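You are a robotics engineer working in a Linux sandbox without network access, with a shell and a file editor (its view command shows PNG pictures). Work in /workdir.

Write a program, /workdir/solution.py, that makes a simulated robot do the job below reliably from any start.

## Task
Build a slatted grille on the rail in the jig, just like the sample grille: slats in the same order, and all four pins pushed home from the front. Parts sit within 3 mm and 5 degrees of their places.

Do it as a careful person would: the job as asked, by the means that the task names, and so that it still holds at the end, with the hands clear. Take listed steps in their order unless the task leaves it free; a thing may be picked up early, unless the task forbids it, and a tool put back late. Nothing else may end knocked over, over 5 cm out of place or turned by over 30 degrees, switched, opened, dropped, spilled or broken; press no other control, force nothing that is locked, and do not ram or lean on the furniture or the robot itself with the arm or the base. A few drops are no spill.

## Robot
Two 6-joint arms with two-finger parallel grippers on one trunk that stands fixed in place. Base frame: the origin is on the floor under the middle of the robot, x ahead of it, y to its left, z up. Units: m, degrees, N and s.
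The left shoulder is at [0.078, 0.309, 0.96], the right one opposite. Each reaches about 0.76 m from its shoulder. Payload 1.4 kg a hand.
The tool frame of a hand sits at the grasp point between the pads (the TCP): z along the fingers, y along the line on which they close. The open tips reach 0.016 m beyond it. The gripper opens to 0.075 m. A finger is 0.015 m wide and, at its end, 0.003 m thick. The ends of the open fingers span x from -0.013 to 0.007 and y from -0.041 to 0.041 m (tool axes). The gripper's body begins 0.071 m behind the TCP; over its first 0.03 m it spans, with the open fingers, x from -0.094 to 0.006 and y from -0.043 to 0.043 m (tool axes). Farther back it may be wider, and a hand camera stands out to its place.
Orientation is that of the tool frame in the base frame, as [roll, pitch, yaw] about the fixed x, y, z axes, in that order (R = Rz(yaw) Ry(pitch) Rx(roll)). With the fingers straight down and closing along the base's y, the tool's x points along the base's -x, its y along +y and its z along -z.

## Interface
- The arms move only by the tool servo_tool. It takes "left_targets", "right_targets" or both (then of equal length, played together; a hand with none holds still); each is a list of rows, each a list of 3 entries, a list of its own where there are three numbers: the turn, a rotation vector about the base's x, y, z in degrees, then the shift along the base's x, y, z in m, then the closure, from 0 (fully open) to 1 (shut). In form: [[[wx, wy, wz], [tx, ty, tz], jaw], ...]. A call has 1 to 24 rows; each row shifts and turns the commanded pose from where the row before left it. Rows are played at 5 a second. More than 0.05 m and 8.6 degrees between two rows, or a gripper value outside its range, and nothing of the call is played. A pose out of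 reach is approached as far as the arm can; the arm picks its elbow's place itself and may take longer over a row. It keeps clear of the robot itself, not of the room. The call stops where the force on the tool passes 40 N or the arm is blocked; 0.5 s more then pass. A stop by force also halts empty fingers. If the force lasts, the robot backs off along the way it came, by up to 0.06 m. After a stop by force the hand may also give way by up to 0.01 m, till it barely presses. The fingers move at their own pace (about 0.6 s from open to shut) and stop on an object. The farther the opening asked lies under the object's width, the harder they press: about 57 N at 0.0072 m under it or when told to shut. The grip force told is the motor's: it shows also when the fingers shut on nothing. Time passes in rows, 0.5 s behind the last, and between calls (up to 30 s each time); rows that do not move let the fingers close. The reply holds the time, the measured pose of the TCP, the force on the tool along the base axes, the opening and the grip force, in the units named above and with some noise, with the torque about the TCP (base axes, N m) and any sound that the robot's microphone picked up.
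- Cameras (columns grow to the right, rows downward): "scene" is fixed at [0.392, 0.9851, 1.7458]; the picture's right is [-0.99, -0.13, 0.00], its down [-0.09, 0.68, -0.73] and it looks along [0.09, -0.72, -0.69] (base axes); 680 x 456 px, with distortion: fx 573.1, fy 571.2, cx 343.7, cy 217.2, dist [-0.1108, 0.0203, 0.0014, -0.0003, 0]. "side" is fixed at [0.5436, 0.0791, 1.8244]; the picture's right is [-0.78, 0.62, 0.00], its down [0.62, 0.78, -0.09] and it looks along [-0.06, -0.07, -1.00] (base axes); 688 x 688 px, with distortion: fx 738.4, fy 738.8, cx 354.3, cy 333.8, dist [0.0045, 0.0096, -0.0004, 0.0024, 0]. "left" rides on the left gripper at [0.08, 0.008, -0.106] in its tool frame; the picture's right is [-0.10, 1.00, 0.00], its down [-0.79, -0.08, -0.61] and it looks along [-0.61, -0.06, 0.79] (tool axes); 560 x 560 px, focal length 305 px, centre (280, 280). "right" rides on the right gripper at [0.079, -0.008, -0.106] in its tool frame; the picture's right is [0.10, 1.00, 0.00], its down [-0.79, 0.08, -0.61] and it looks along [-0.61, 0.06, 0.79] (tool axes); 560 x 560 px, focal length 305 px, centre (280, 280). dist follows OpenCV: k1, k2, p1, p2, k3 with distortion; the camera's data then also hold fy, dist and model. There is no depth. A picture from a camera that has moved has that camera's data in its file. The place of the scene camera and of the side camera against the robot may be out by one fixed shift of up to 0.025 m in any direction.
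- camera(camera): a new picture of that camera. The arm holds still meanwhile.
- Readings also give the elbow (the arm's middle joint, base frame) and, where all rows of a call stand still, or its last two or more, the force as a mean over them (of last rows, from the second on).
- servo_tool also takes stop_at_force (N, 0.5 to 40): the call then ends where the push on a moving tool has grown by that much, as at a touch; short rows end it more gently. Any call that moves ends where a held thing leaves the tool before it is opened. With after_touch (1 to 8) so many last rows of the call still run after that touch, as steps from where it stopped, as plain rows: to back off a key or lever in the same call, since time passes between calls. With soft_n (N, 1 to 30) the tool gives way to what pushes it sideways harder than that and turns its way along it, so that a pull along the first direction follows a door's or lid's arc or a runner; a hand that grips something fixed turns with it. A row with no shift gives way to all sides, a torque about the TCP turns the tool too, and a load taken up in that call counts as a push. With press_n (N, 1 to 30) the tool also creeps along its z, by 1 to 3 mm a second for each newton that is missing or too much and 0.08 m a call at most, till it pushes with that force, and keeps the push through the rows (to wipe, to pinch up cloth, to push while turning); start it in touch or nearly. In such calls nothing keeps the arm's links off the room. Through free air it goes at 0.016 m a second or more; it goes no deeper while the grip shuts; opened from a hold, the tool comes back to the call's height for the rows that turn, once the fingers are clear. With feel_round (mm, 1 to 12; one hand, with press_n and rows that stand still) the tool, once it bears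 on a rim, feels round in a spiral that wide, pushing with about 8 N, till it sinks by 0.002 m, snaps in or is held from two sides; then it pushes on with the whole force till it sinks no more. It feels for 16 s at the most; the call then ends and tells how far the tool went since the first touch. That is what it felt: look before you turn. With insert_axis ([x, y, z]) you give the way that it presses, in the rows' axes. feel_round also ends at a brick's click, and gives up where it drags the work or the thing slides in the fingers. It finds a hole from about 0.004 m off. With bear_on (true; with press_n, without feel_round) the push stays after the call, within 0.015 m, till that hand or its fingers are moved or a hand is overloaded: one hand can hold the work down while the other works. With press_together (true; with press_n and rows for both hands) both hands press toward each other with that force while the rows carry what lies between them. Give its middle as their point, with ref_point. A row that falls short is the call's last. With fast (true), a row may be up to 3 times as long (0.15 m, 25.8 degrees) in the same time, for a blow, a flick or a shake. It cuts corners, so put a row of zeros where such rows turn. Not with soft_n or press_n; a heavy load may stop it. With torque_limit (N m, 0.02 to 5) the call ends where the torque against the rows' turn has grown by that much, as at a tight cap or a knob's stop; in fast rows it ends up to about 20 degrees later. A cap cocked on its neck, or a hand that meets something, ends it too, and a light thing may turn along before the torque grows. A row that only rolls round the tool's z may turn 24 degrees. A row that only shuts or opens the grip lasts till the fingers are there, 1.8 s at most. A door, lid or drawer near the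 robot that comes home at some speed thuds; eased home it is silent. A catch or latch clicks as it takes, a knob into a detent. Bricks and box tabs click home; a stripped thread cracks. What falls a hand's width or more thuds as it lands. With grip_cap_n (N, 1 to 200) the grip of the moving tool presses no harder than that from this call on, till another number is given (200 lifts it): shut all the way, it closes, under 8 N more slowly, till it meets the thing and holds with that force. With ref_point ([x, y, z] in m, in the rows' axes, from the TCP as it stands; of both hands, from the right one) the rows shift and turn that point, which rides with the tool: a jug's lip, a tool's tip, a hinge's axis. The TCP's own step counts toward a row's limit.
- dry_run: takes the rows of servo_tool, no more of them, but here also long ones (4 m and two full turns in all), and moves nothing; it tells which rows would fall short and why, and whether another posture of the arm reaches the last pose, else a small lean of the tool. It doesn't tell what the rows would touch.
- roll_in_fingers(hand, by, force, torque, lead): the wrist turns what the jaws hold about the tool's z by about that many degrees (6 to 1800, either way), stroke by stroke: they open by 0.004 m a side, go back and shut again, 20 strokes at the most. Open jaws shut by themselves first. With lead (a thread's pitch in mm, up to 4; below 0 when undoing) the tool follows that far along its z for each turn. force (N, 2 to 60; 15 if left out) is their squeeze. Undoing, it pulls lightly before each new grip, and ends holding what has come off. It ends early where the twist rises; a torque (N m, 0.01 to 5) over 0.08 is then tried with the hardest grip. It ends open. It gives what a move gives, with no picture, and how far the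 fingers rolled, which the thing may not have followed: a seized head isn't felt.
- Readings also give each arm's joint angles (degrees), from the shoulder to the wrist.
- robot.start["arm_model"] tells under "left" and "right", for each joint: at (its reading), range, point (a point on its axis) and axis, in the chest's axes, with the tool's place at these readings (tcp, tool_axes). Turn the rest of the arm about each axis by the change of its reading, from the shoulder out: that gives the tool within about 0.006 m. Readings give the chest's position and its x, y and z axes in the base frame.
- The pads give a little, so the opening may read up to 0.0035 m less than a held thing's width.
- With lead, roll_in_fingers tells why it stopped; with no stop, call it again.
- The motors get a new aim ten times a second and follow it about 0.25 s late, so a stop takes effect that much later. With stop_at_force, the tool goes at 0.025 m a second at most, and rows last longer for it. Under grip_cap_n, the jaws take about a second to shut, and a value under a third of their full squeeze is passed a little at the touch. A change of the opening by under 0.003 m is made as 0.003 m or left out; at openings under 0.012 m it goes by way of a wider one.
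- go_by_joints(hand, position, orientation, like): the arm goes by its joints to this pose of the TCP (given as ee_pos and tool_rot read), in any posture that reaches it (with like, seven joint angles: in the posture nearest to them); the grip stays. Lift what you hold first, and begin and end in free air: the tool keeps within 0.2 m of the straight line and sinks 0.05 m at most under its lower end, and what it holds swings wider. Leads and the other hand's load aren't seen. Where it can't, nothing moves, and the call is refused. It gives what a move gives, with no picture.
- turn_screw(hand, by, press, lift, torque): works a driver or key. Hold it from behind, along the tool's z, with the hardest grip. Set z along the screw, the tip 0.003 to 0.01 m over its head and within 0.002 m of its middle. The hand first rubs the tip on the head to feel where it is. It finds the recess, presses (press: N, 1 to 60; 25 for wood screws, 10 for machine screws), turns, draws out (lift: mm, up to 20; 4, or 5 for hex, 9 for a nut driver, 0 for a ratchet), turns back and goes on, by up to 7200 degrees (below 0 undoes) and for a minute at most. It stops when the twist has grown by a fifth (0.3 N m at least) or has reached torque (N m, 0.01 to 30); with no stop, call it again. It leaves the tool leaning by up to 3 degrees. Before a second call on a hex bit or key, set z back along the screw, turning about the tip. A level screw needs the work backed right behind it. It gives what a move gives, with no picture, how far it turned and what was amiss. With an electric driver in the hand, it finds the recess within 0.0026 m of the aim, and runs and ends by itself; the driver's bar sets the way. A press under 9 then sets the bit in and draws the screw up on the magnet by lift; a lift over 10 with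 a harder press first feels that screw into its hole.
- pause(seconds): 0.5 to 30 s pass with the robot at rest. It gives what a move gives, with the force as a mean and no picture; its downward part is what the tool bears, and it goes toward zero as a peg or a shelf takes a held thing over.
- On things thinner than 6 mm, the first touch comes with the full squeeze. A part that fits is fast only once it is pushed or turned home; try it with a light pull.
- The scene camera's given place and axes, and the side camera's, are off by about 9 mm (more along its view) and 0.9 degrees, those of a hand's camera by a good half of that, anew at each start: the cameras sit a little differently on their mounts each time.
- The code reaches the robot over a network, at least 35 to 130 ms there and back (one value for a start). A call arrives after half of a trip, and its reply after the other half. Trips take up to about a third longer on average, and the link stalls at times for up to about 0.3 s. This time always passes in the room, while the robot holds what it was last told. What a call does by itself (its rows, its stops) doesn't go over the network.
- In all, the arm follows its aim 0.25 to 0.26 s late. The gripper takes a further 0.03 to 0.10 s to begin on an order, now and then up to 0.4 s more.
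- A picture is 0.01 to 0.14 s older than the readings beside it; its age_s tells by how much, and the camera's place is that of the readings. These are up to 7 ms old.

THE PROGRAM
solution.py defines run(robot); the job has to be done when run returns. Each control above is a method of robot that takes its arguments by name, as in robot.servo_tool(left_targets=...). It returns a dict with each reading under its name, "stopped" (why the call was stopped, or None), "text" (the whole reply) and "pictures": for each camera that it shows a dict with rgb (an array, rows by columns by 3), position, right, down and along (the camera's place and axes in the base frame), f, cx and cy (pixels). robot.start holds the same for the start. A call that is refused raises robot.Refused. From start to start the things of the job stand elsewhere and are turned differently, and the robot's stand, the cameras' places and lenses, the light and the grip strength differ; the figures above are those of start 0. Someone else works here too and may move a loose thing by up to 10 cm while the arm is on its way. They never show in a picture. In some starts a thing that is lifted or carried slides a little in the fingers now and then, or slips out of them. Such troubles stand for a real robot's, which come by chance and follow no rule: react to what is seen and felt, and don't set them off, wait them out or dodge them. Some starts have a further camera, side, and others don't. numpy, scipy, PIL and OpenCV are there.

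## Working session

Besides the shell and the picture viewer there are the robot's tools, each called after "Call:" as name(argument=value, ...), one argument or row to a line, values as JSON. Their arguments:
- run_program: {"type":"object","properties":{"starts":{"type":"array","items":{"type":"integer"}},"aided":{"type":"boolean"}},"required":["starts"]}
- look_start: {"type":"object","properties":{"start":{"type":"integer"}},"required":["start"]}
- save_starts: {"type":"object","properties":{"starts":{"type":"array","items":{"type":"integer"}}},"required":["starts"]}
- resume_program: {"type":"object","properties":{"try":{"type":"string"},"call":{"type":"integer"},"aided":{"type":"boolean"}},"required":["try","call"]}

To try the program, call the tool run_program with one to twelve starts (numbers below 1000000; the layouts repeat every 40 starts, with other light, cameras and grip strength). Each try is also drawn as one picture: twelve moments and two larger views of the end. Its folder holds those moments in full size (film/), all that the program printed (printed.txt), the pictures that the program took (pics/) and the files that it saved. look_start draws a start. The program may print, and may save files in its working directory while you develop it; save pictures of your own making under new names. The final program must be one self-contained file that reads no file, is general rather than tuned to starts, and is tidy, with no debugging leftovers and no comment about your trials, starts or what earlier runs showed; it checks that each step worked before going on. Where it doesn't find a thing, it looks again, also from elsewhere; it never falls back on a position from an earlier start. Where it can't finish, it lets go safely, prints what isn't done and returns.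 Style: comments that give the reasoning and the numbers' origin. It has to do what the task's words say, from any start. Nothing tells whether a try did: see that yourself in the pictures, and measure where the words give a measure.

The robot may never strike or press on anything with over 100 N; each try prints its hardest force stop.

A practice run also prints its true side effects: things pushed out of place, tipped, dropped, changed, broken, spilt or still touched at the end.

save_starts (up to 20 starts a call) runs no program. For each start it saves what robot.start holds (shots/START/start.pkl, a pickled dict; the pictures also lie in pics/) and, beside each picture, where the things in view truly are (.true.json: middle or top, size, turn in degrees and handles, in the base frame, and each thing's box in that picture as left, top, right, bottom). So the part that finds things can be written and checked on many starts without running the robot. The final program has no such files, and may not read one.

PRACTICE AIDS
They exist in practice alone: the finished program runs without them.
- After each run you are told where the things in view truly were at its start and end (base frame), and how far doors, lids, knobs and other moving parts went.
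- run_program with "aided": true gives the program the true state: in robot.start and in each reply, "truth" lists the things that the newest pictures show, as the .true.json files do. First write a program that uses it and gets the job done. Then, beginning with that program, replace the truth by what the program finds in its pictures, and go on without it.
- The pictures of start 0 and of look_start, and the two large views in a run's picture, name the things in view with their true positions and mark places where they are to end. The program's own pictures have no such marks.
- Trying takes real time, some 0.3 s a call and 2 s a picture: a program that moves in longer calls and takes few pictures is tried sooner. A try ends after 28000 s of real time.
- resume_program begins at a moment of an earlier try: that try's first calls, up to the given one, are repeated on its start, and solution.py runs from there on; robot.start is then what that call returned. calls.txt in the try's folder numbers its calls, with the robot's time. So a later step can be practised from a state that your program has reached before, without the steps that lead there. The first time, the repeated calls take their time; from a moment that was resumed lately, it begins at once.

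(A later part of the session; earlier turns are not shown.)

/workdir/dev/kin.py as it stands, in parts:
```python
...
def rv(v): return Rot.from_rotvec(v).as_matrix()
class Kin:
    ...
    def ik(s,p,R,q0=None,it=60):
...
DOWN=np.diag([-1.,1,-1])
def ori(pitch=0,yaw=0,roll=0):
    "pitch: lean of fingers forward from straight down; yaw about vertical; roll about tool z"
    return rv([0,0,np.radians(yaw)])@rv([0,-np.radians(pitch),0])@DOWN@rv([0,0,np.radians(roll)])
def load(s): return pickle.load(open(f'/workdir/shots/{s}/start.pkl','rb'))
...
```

```bash
cd /workdir; ls runs/004_start2 runs/004_start2/*/; head -c 9000 runs/004_start2/printed.txt; head -5 runs/004_start2/calls.txt
```

```text
runs/004_start2:
calls.txt
film
film.png
pics
printed.txt
solution.py

runs/004_start2/film/:
00_0s.png
01_6s.png
02_11s.png
03_17s.png
04_22s.png
05_28s.png
06_28s.png
07_33s.png
08_40s.png
09_45s.png
10_52s.png
11_52s.png

runs/004_start2/pics/:
000_left.json
000_left.png
000_right.json
000_right.png
000_scene.json
000_scene.png
000_side.json
000_side.png
032_left.json
032_left.png
034_left.json
034_left.png
036_left.json
036_left.png
040_left.json
040_left.png
042_left.json
042_left.png
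045_left.json
045_left.png
047_left.json
047_left.png
052_right.json
052_right.png
054_right.json
054_right.png
057_right.json
057_right.png
059_right.json
059_right.png
063_right.json
063_right.png
go left [0.4, 0.3, 0.95] [180.  45. 180.]
 -> 2.0 [0.401, 0.299, 0.9496] [179.9, 44.5, -180.0] [3.5, 0.3, 1.8] [0.3, -13.1, 0.0, 131.8, 16.8, 90.3, 0.2] None [] 0.88
time_s: 2.0
left_ee_pos: [0.401, 0.299, 0.9496]
left_tool_rot: [179.9, 44.5, -180.0]
left_wrist_force: [3.5, 0.3, 1.8]
left_moment: [0.09, 0.12, 0.0]
left_gripper_width: 0.075
left_grasp_force: 0.0
left_joint angles: [0.3, -13.1, 0.0, 131.8, 16.8, 90.3, 0.2]
left_elbow: [0.0201, 0.3, 1.217]
right_ee_pos: [0.2792, -0.28, 1.0094]
right_tool_rot: [179.7, 0.3, 179.8]
right_wrist_force: [0.3, -0.2, 0.5]
right_moment: [0.02, 0.0, 0.02]
right_gripper_width: 0.075
right_grasp_force: 0.1
right_joint angles: [4.1, -1.8, 0.0, 99.6, 81.9, 89.8, 4.3]
right_elbow: [0.072, -0.2991, 1.224]
left joints allow a turn about the tool's z of: [120.0, -120.0]
chest position: [0.0001, -0.0001, 0.96]
chest axes: [[1.0, 0.0, 0.0], [0.0, 1.0, 0.0], [0.0, 0.0, 1.0]] dict_keys(['stopped', 'text', 'time_s', 'left_ee_pos', 'left_tool_rot', 'left_wrist_force', 'left_moment', 'left_gripper_width', 'left_grasp_force', 'left_joint angles', 'left_elbow', 'right_ee_pos', 'right_tool_rot', 'right_wrist_force', 'right_moment', 'right_gripper_width', 'right_grasp_force', 'right_joint angles', 'right_elbow', "left joints allow a turn about the tool's z of", 'chest position', 'chest axes', 'pictures'])
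 -> 3.0 [0.4009, 0.2986, 0.9495] [179.8, 44.4, 179.8] [1.7, 0.0, 1.0] [0.4, -13.1, 0.0, 131.8, 16.8, 90.4, 0.1] None [] 0.4
 -> 4.0 [0.4008, 0.2986, 0.9495] [179.8, 44.4, 179.8] [2.0, -1.0, 0.7] [0.4, -13.1, 0.0, 131.8, 16.8, 90.4, 0.1] None [] 0.42
 -> 4.8 [0.4008, 0.2986, 0.9495] [179.8, 44.4, 179.8] [2.3, -0.6, 0.5] [0.4, -13.1, 0.0, 131.8, 16.8, 90.4, 0.1] None [] 0.38
 -> 5.6 [0.4017, 0.2997, 0.9502] [179.8, 44.7, 179.9] [0.4, -0.7, 0.8] [0.2, -13.0, 0.0, 131.8, 16.5, 90.3, 0.1] None [] 0.36
 -> 6.4 [0.4022, 0.2999, 0.95] [179.8, 44.7, 179.9] [0.6, -2.4, 0.4] [0.1, -12.9, 0.0, 131.8, 16.4, 90.2, 0.1] None [] 0.6
 -> 7.2 [0.4022, 0.2997, 0.9498] [179.8, 44.7, 179.9] [-0.7, -1.4, -0.1] [0.2, -12.9, 0.0, 131.8, 16.4, 90.3, 0.1] None [] 0.34
 -> 8.0 [0.4033, 0.2987, 0.9483] [179.7, 44.4, 179.8] [-6.3, 1.2, -2.8] [0.4, -12.4, 0.0, 131.6, 16.4, 90.4, 0.1] None [] 0.34
 -> 8.8 [0.4029, 0.2999, 0.9481] [179.8, 44.4, 180.0] [-1.8, -0.7, -1.1] [0.1, -12.4, 0.0, 131.6, 16.4, 90.3, 0.1] None [] 0.35
 -> 9.5 [0.4041, 0.3005, 0.9489] [179.9, 44.5, -179.9] [-2.2, 0.0, -1.2] [0.0, -12.3, 0.0, 131.4, 16.4, 90.1, 0.0] None [] 0.34
 -> 10.3 [0.404, 0.3015, 0.9488] [-180.0, 44.5, -179.8] [-0.3, -0.4, -1.2] [-0.3, -12.3, 0.0, 131.4, 16.4, 90.0, -0.1] None [] 0.34
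 -> 11.1 [0.404, 0.3015, 0.9488] [179.9, 44.5, -179.8] [-0.7, -0.2, -0.2] [-0.3, -12.3, 0.0, 131.4, 16.4, 90.0, -0.1] None [] 0.34
 -> 11.9 [0.404, 0.3035, 0.9486] [180.0, 44.4, -179.8] [-1.1, -0.8, -1.0] [-0.7, -12.2, 0.0, 131.4, 16.4, 89.7, -0.4] None [] 0.54
 -> 12.7 [0.4045, 0.3053, 0.9484] [180.0, 44.4, -179.7] [-1.0, -0.2, -1.0] [-1.1, -12.1, 0.0, 131.4, 16.3, 89.5, -0.6] None [] 0.34
 -> 13.5 [0.4045, 0.3053, 0.9484] [180.0, 44.4, -179.7] [-1.2, -0.3, -1.0] [-1.0, -12.1, 0.0, 131.4, 16.3, 89.5, -0.6] None [] 0.33
 -> 14.3 [0.4049, 0.3052, 0.949] [180.0, 44.5, -179.7] [-2.0, -0.3, 0.2] [-1.1, -12.1, 0.0, 131.3, 16.3, 89.5, -0.6] None [] 0.33
 -> 15.1 [0.4053, 0.305, 0.95] [180.0, 44.6, -179.7] [-1.9, 0.3, -1.1] [-1.0, -12.2, 0.0, 131.1, 16.5, 89.5, -0.5] None [] 0.33
 -> 15.9 [0.4054, 0.305, 0.9499] [180.0, 44.6, -179.7] [-1.0, -1.1, 0.4] [-1.0, -12.1, 0.0, 131.1, 16.4, 89.5, -0.6] None [] 0.33
 -> 16.7 [0.4053, 0.3056, 0.9508] [-180.0, 44.5, -179.7] [-0.6, -0.3, 0.9] [-1.1, -12.1, 0.0, 130.8, 16.8, 89.4, -0.6] None [] 0.34
 -> 17.5 [0.4053, 0.3051, 0.952] [-180.0, 44.5, -179.8] [0.6, 0.3, -1.5] [-1.0, -12.2, 0.0, 130.6, 17.1, 89.4, -0.6] None [] 0.52
 -> 18.2 [0.4049, 0.305, 0.9526] [-180.0, 44.4, -179.8] [0.3, 0.9, -1.6] [-1.1, -12.3, 0.0, 130.5, 17.4, 89.4, -0.6] None [] 0.36
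 -> 19.0 [0.4049, 0.3053, 0.9524] [-180.0, 44.4, -179.8] [-0.4, -0.2, -0.1] [-1.1, -12.3, 0.0, 130.5, 17.3, 89.4, -0.7] None [] 0.39
 -> 19.8 [0.4052, 0.3051, 0.9525] [180.0, 44.5, -179.8] [-0.6, -0.2, -0.1] [-1.1, -12.3, 0.0, 130.5, 17.3, 89.4, -0.6] None [] 0.39
 -> 20.6 [0.4054, 0.3055, 0.9527] [-180.0, 44.6, -179.8] [0.9, 0.3, 1.2] [-1.2, -12.3, 0.0, 130.5, 17.2, 89.3, -0.7] None [] 0.39
 -> 21.4 [0.4056, 0.3056, 0.952] [180.0, 44.7, -179.8] [0.8, -2.0, 3.2] [-1.2, -12.2, 0.0, 130.8, 16.8, 89.3, -0.7] None [] 0.38
 -> 22.2 [0.4058, 0.3055, 0.9523] [180.0, 44.7, -179.8] [0.4, -0.8, 1.3] [-1.2, -12.3, 0.0, 130.7, 16.8, 89.3, -0.7] None [] 0.37
 -> 23.0 [0.4068, 0.3059, 0.952] [180.0, 44.8, -179.8] [-1.6, -0.2, 0.6] [-1.2, -12.2, 0.0, 130.7, 16.6, 89.3, -0.7] None [] 0.56
cam 0.3862650394439697
taken dict_keys(['stopped', 'text', 'taken', 'pictures'])
go left [0.52, 0.27, 0.95] [180.  50. 180.]
 -> 24.5 [0.5177, 0.2698, 0.9471] [-179.8, 49.9, 179.8] [-8.3, 2.5, -0.6] [4.7, 10.0, 0.0, 113.3, 6.9, 93.2, 2.9] None [] 0.66
cam 0.37225770950317383
go left [0.52, 0.24, 0.82] [180.  30. 180.]
 -> 26.2 [0.5204, 0.2413, 0.8206] [179.7, 30.5, 179.8] [-7.4, 0.5, 1.7] [8.2, 33.3, 0.0, 101.6, 14.8, 94.3, 6.9] None [] 0.66
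cam 0.3757920265197754
go left [0.45, 0.2, 0.92] [180.  20. 180.]
 -> 28.0 [0.4491, 0.2, 0.9191] [179.9, 19.6, 179.8] [-7.3, 3.7, -2.9] [15.0, 21.3, 0.0, 92.9, 46.8, 95.1, 14.0] None [] 0.69
go left [0.47, 0.05, 0.86] [180.  10. 180.]
 -> 29.8 [0.4604, 0.1212, 0.9013] [168.2, 7.8, 178.6] [-8.6, 18.3, 10.5] [26.9, 48.4, 0.0, 53.6, 76.0, 104.0, 26.0] None [] 0.97
cam 0.4077126979827881
go left [0.42, 0.05, 0.86] [180.  25. 180.]
 -> 31.4 [0.4434, 0.1294, 0.9096] [157.3, 26.7, 172.5] [-7.5, 5.9, 0.1] [33.7, 29.7, 0.0, 85.8, 50.8, 121.9, 27.7] stopped in row 4 (left hand): the force on the tool passed its limit at 44 N (the readings are from after the stop); the commanded pose is now the measured one [] 0.66
cam 0.3682725429534912
go left [0.36, 0.06, 0.8] [180.  20. 180.]
 -> 33.3 [0.4324, 0.137, 0.8971] [163.6, 36.5, -178.7] [-3.0, 4.1, 0.8] [33.9, 20.9, 0.0, 102.9, 34.7, 124.0, 34.0] stopped in row 6 (left hand): the force on the tool passed its limit at 53 N (the readings are from after the stop); the commanded pose is now the measured one [] 0.81
cam 0.5544812679290771
go left [0.26, 0.02, 0.8] [180.  20. 180.]
 -> 35.7 [0.417, 0.1308, 0.8962] [165.7, 59.6, -164.2] [-3.0, 6.1, 1.0] [43.1, 18.3, 0.0, 115.7, 21.8, 147.5, 53.8] stopped in row 8 (left hand): the force on the tool passed its limit at 43 N (the readings are from after the stop); the commanded pose is now the measured one [] 0.97
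cam 0.4147152900695801
go left [0.3, 0.2, 0.95] [180.  20. 180.]
 -> 37.9 [0.294, 0.1841, 0.9341] [-175.8, 13.3, 179.4] [-5.1, 1.8, -3.2] [23.5, -5.6, 0.0, 119.7, 51.9, 91.3, 22.2] None [] 0.86
go right [0.45, -0.2, 0.92] [180.  20. 180.]
 -> 39.9 [0.4497, -0.2011, 0.9211] [179.6, 20.0, 179.9] [-8.5, -2.6, -3.0] [14.7, 20.7, 0.0, 93.2, 46.5, 94.6, 13.9] None [] 0.83
go right [0.47, -0.11, 0.87] [180.  10. 180.]
 -> 41.3 [0.47, -0.1118, 0.8702] [-179.6, 10.3, -180.0] [-3.9, -3.1, -1.2] [24.1, 43.7, 0.0, 68.3, 58.7, 94.6, 23.8] None [] 0.78
cam 0.4129650592803955
go right [0.42, -0.11, 0.86] [180.  25. 180.]
 -> 42.6 [0.4204, -0.1092, 0.8574] [-180.0, 24.4, -179.9] [3.9, 1.1, 1.1] [29.9, 23.8, 0.0, 104.8, 30.0, 101.9, 27.6] None [] 0.51
cam 0.3774867057800293
go right [0.36, -0.12, 0.8] [-180.   20. -120.]
 -> 45.1 [0.4003, -0.1511, 0.8295] [-168.8, 20.6, -124.4] [0.2, -9.0, 13.5] [26.8, 18.8, 0.0, 119.9, 18.0, 90.2, -26.9] None [] 1.05
cam 0.5738248825073242
go right [0.26, -0.17, 0.8] [-180.   20. -120.]
 -> 46.8 [0.2269, -0.1346, 0.7727] [169.9, 20.8, -116.0] [1.2, -0.7, 2.0] [36.5, 10.5, 0.0, 148.1, 7.4, 71.5, -27.1] None [] 0.78
cam 0.4363744258880615
go right [0.4, -0.25, 0.9] [180.  20. 180.]
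 -> 49.5 [0.3963, -0.2499, 0.9007] [178.8, 20.1, -179.7] [-4.2, -1.5, -1.6] [8.3, 8.4, 0.0, 113.8, 37.7, 91.6, 7.5] None [] 1.24
go right [0.6, -0.25, 0.82] [180.  40. 180.]
 -> 51.6 [0.5972, -0.2476, 0.8179] [-180.0, 39.7, 179.8] [-8.3, 0.6, 1.1] [6.4, 43.0, 0.0, 89.7, 7.9, 94.2, 5.1] None [] 1.02
cam 0.6285488605499268
1 2.0 s servo_tool
2 3.0 s servo_tool
3 4.0 s servo_tool
4 4.8 s servo_tool
5 5.6 s servo_tool
```

View /workdir/runs/004_start2/film.png

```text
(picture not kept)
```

```bash
cd /workdir; cat > dev/mont.py <<'E'
import cv2,sys,numpy as np
# usage: mont.py out cols scale files...   (hand pictures are turned upright)
out,cols,sc=sys.argv[1],int(sys.argv[2]),float(sys.argv[3])
ims=[]
for f in sys.argv[4:]:
    crop=None
    if ':' in f: f,c=f.split(':'); crop=[int(x) for x in c.split(',')]
    im=cv2.imread(f)
    if 'left' in f or 'right' in f: im=im[::-1,::-1]
    if crop: im=im[crop[1]:crop[3],crop[0]:crop[2]]
    im=cv2.resize(im,None,fx=sc,fy=sc,interpolation=cv2.INTER_CUBIC if sc>1 else cv2.INTER_AREA)
    cv2.putText(im,f.split('/')[-1][:-4],(4,14),0,0.5,(0,255,0),1)
    ims.append(im)
h=max(i.shape[0] for i in ims);w=max(i.shape[1] for i in ims)
ims=[np.pad(i,((0,h-i.shape[0]),(0,w-i.shape[1]),(0,0))) for i in ims]
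while len(ims)%cols: ims.append(np.zeros_like(ims[0]))
cv2.imwrite(out,np.vstack([np.hstack(ims[i:i+cols]) for i in range(0,len(ims),cols)]))
E
P=runs/004_start2/pics; python3 dev/mont.py dev/a.png 3 1.15 $P/032_left.png $P/036_left.png $P/040_left.png $P/052_right.png $P/054_right.png $P/057_right.png
```

```text
(no output)
```

View /workdir/dev/a.png

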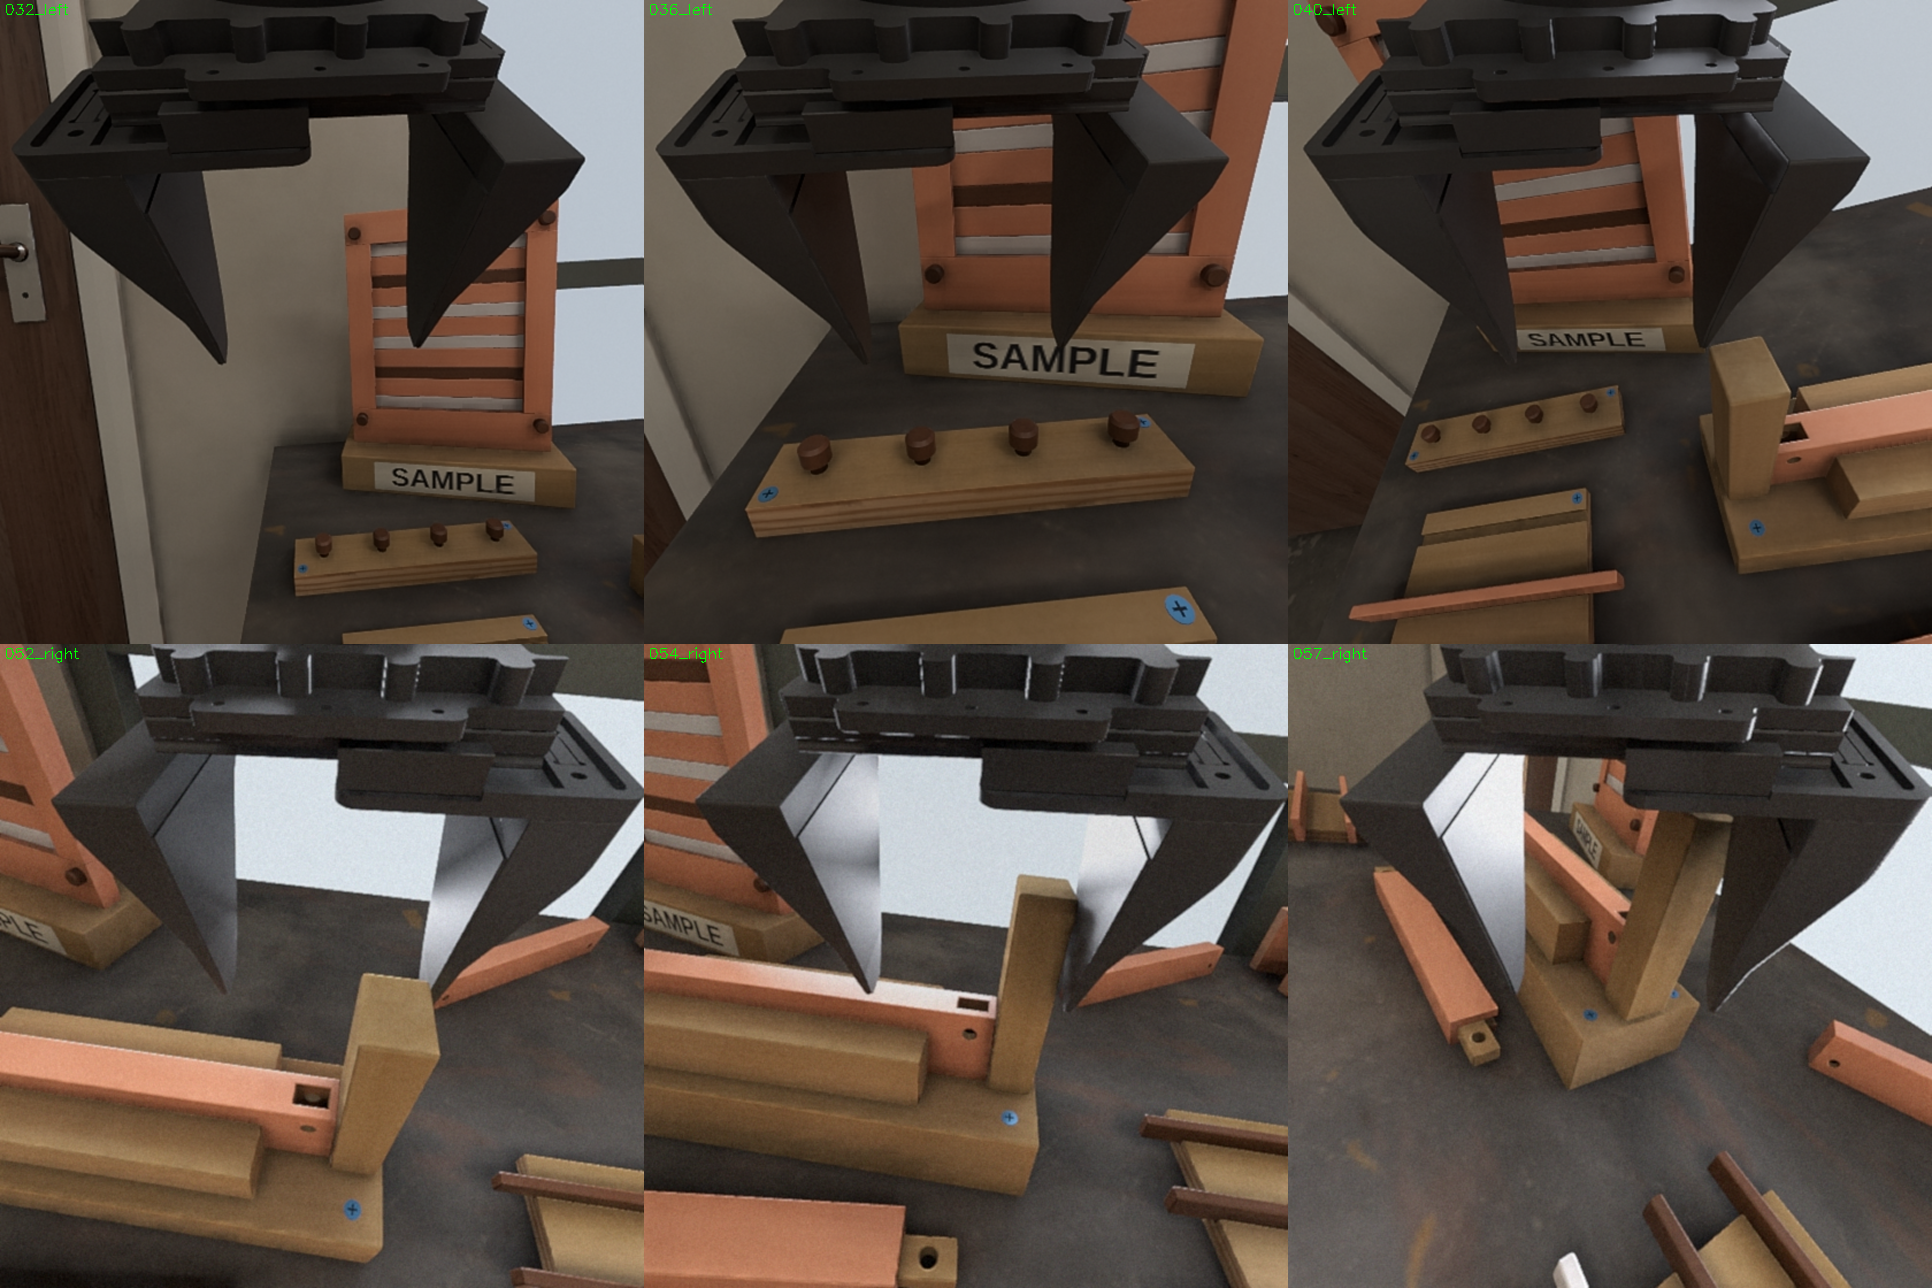

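```bash
cd /workdir; cat > dev/ba0.py <<'E'
import numpy as np,json
from scipy.optimize import least_squares
from kin import rv
np.set_printoptions(precision=4,suppress=True)
P='/workdir/runs/004_start2/pics/'
obs={'052_right':((0,644),dict(sA=(352,1210),pBL=(363,975),pBR=(431,980),pFR=(439,1053),pFL=(357,1046),bFL=(329,1166),bFR=(381,1174),baseT=(381,1243),baseB=(376,1260),mBL=(298,1083),mBR=(331,1086),mFR=(328,1108),mFL=(292,1105),hole=(308,1128),w5=(497,1178),w4=(515,1273),trh=(591,930),cTF=(255,1164),cTB=(262,1127),cB=(250,1197))),
'054_right':((644,644),dict(sA=(1009,1118),pBL=(1020,876),pBR=(1068,880),pFR=(1076,898),pFL=(1017,895),bFL=(988,1086),bFR=(1030,1092),baseT=(1038,1143),baseB=(1024,1194),mBL=(960,996),mBR=(988,998),mFR=(989,1011),mFL=(957,1008),hole=(969,1034),w5=(1146,1118),w4=(1172,1190),trh=(1210,966),cTF=(921,1066),cTB=(927,1037),cB=(918,1102))),
'057_right':((1288,644),dict(sA=(1590,1015),bFL=(1606,997),bFR=(1627,1020),baseT=(1579,1040),baseB=(1571,1087),baseB2=(1678,1050),hole=(1612,937),w5=(1718,1156),w4=(1655,1198))),
'040_left':((1288,0),dict(p0=(1431,431),p1=(1482,421),p2=(1534,410),p3=(1589,400),b4=(1619,575),b4b=(1352,611),baseL=(1739,572)))}
known=dict(w5=[.445,-.219,.761],w4=[.407,-.219,.761],trh=[.629+.087*.53-.0076,-.283-.087*.848-.0048,.752],p0=[.52,.3075,.77],p1=[.52,.2625,.77],p2=[.52,.2175,.77],p3=[.52,.1725,.77],b4=[.407,.159,.768],b4b=[.407,.321,.768])
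names=sorted({k for o in obs.values() for k in o[1]}-set(known))
cams={k:json.load(open(P+k+'.json')) for k in obs}
def res(x):
    r=[];pts=dict(known);pts.update({n:x[24+3*i:27+3*i] for i,n in enumerate(names)})
    for i,(k,(off,o)) in enumerate(obs.items()):
        c=cams[k];R=rv(x[6*i:6*i+3])@np.array([c['right'],c['down'],c['along']]).T;t=c['position']+x[6*i+3:6*i+6]
        for n,uv in o.items():
            q=(np.array(pts[n])-t)@R
            r+=list(q[:2]/q[2]*c['f']+279.5-(559-(np.array(uv)-off)/1.15))
        r+=list(x[6*i:6*i+3]/.07)+list(x[6*i+3:6*i+6]/.01)
    r+=[(pts[n][2]-.74)*1e4 for n in('baseB','baseB2','baseL')]
    return np.array(r)
x=np.r_[np.zeros(24),np.tile([.45,-.13,.78],len(names))]
s=least_squares(res,x);print(np.abs(s.fun).max())
for i in range(4):print(np.degrees(s.x[6*i:6*i+3]),s.x[6*i+3:6*i+6])
for i,n in enumerate(names):print(n,s.x[24+3*i:27+3*i]-[.255,-.03,.74])
E
cd dev; python3 ba0.py; cd ..;P=runs/004_start2/pics; python3 dev/mont.py dev/a.png 3 1.15 $P/042_left.png $P/045_left.png $P/059_right.png;  python3 dev/mont.py dev/b.png 3 5 $P/057_right.png:110,270,230,390 $P/054_right.png:170,440,290,560 $P/052_right.png:210,340,330,460
```

```text
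3.6669349402189653
[-2.1552  6.593   0.1804] [0.023  0.0003 0.0081]
[-2.8308  2.8358  1.31  ] [ 0.0047 -0.0019  0.0036]
[-4.7313  5.054   0.2008] [ 0.0171 -0.0003  0.0077]
[ 1.4553 -1.5934  1.4339] [-0.0038  0.0012 -0.0043]
bFL [ 0.1825 -0.0988  0.0351]
bFR [ 0.1802 -0.1218  0.04  ]
baseB [ 0.1508 -0.125   0.    ]
baseB2 [ 0.2254 -0.1289  0.    ]
baseL [0.1516 0.1256 0.    ]
baseT [ 0.1538 -0.1228  0.0381]
cB [ 0.1648 -0.0641  0.0385]
cTB [ 0.1896 -0.0644  0.0582]
cTF [ 0.1756 -0.0641  0.0516]
hole [ 0.1892 -0.0856  0.0646]
mBL [ 0.2048 -0.0787  0.0762]
mBR [ 0.2047 -0.0935  0.0775]
mFL [ 0.1951 -0.0779  0.0756]
mFR [ 0.1954 -0.0938  0.0762]
pBL [ 0.2185 -0.0994  0.1395]
pBR [ 0.2191 -0.1221  0.1402]
pFL [ 0.1916 -0.0981  0.1393]
pFR [ 0.1915 -0.1212  0.1411]
sA [ 0.165  -0.1101  0.0374]
```

View /workdir/dev/a.png

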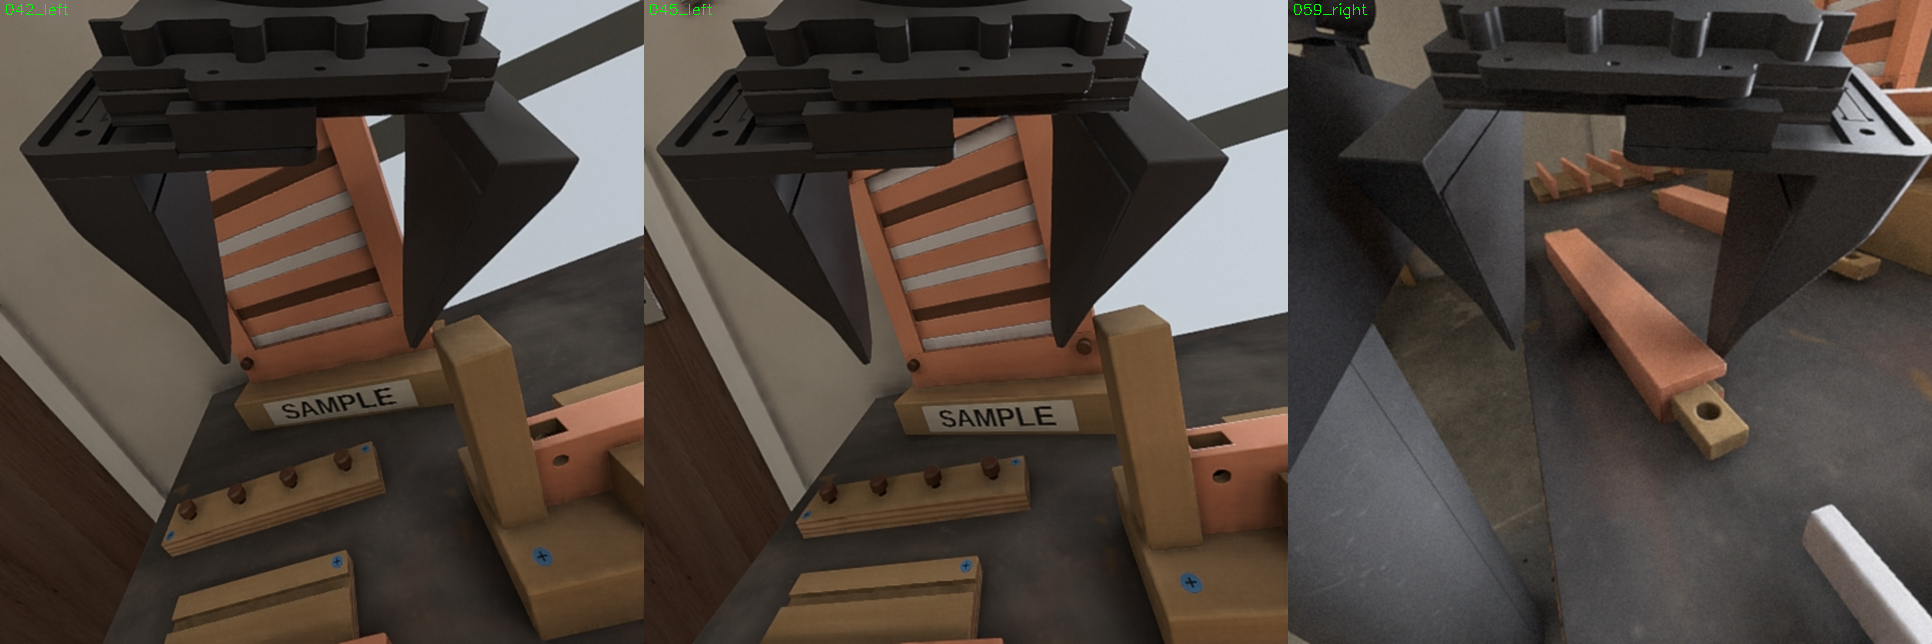

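View /workdir/dev/b.png

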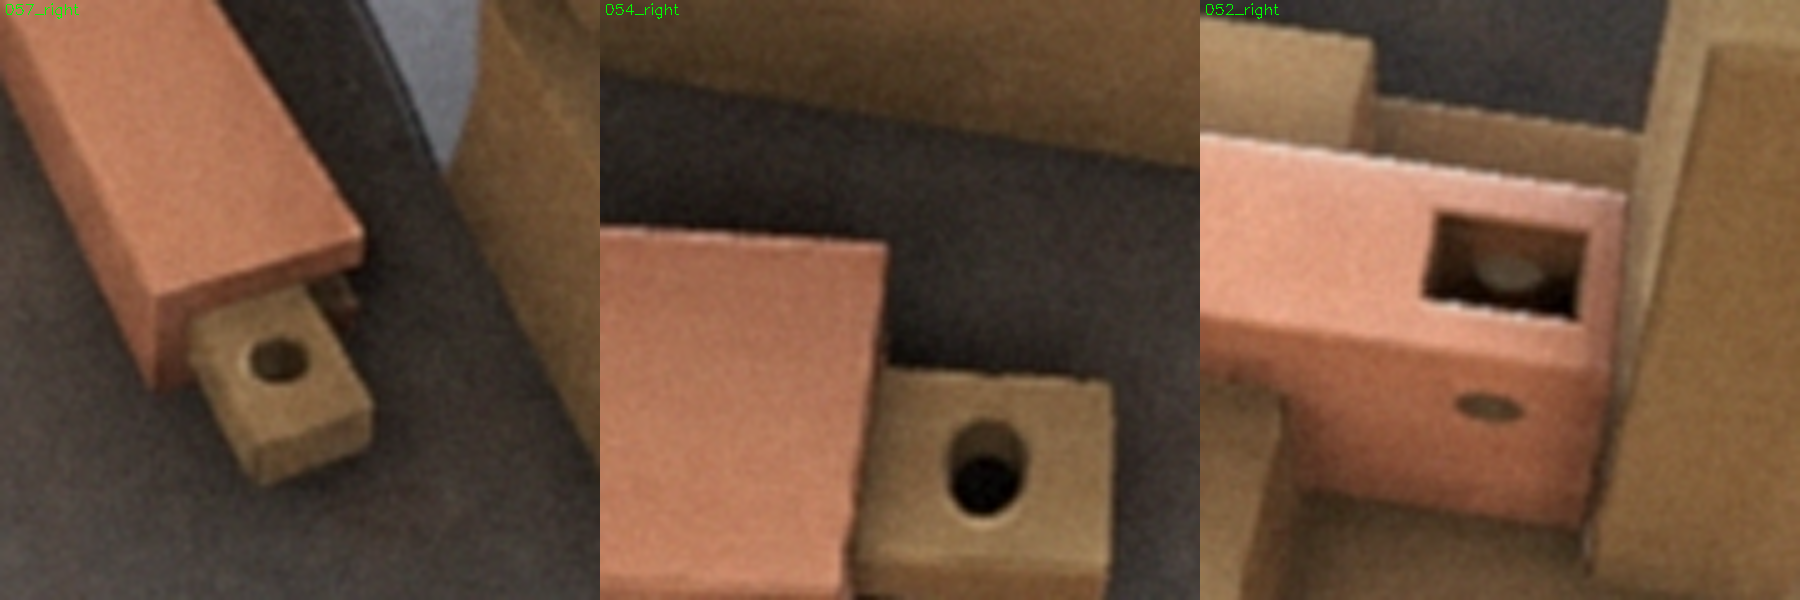

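```bash
cd /workdir; mkdir -p exp; cat > exp/base.py <<'E'
import numpy as np, time, pickle, json
from scipy.spatial.transform import Rotation as Rot
np.set_printoptions(precision=4,suppress=True,linewidth=160)
E
sed -n '3,/^def ori/p' dev/kin.py >> exp/base.py; cat >> exp/base.py <<'E'
    return rv([0,0,np.radians(yaw)])@rv([0,-np.radians(pitch),0])@DOWN@rv([0,0,np.radians(roll)])
class Bot:
    def __init__(s,robot):
        s.robot=robot; s.r=robot.start; s.log=[]
        s.cmd={h:s.pose(h) for h in('left','right')}; s.jaw={'left':0,'right':0}
        s.K={h:Kin(robot.start,h) for h in s.cmd}
        w=[t['centre'] for t in robot.start['truth'] if t['name']=='walnut pin']
        s.o=np.array([w[0][0]-.265,max(p[1] for p in w)-.3375,.74]).round(3)
        s.truth=robot.start['truth']
    def pose(s,h):
        r=s.r; return np.array(r[h+'_ee_pos']),Rot.from_euler('xyz',r[h+'_tool_rot'],degrees=True).as_matrix()
    def q(s,h): return np.radians(s.r[h+'_joint angles'])[[0,1,3,4,5,6]]
    def rows(s,h,rw,**k):
        s.r=r=s.robot.servo_tool(**{h+'_targets':rw},**k)
        p,R=s.cmd[h]
        for w,d,j in rw: p=p+d; R=rv(np.radians(w))@R; s.jaw[h]=j
        s.cmd[h]=(p,R)
        pm,Rm=s.pose(h)
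        print(' ->',r['time_s'],h,pm-s.o,'err',((pm-p)*1e3).round(1),np.degrees(Rot.from_matrix(Rm@R.T).as_rotvec()).round(1),r[h+'_wrist_force'],r[h+'_gripper_width'],r[h+'_grasp_force'],r['stopped'])
        if r['stopped']: s.cmd[h]=s.pose(h)
        return r
    def go(s,h,p,R,jaw=None,step=.03,hold=0,**k):
        p=s.o+p
        q,e,m=s.K[h].ik(p,R,s.q(h))
        if e>1e-3 or m<3: print('unreachable',h,p-s.o,e,m); return None
        p0,R0=s.cmd[h]; w=np.degrees(Rot.from_matrix(R@R0.T).as_rotvec()); d=np.array(p)-p0
        n=int(max(np.linalg.norm(w)/7,np.linalg.norm(d)/step))+1
        jaw=s.jaw[h] if jaw is None else jaw
        rw=[[(w/n).tolist(),(d/n).tolist(),jaw]]*n+[[[0,0,0],[0,0,0],jaw]]*hold
        for i in range(0,len(rw),24):
            r=s.rows(h,rw[i:i+24],**k)
            if r['stopped']: break
        return r
    def grip(s,h,j,n=3,**k): return s.rows(h,[[[0,0,0],[0,0,0],j]]*n,**k)
    def cam(s,c):
        r=s.robot.camera(camera=c)
        s.log.append(dict(cam=c,pic=r['pictures'][c],read={k:v for k,v in s.r.items() if k not in('pictures','text')},truth=r.get('truth')))
        print('pic',len(s.log)-1,c)
    def save(s): pickle.dump(dict(log=s.log,o=s.o,start={k:v for k,v in s.robot.start.items()}),open('log.pkl','wb'))
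E
cat > exp/e2.py <<'E'
def run(robot):
    b=Bot(robot); rng=np.random.default_rng(1)
    for h,sg in(('left',1),('right',-1)):
        other='right' if sg>0 else 'left'
        b.go(other,np.array([.3,-sg*.42,1.0])-b.o,ori(20,-sg*20))
        b.cam(h); b.grip(h,.5);b.cam(h);b.grip(h,1);b.cam(h)
        n=0
        while n<22:
            pit=rng.uniform(0,50);yaw=rng.uniform(-60,20)*sg;roll=rng.uniform(-60,60)*(rng.random()<.5)
            R=ori(pit,yaw,roll)
            p=np.array([rng.uniform(0,.22),sg*rng.uniform(-.05,.3),rng.uniform(.2,.26)])
            q,e,m=b.K[h].ik(p+b.o,R,b.q(h))
            c=p+R@[.08,0,-.106];v=np.array([.19,sg*.08,.05])-c
            if e>1e-3 or m<6 or v@R@[-.35,0,.937]/np.linalg.norm(v)<.93: continue
            b.go(h,p,R,jaw=float(n%2),hold=2); b.cam(h); n+=1
        b.go(h,np.array([.35,sg*.3,1.02])-b.o,ori(30))
    # look at the other hand
    b.go('right',np.array([.4,-.12,1.1])-b.o,ori(55,90),jaw=0)
    for j,R in((0,ori(90)),(1,ori(90,0,90)),(0,ori(90,0,90)),(0,ori(90,0,-90)),(0,ori(90,-60,0))):
        b.go('left',np.array([.47,.1,1.1])-b.o,R,jaw=j,hold=2); b.cam('right')
    b.save()
E
cat exp/base.py exp/e2.py > solution.py
```

```text
(no output)
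```

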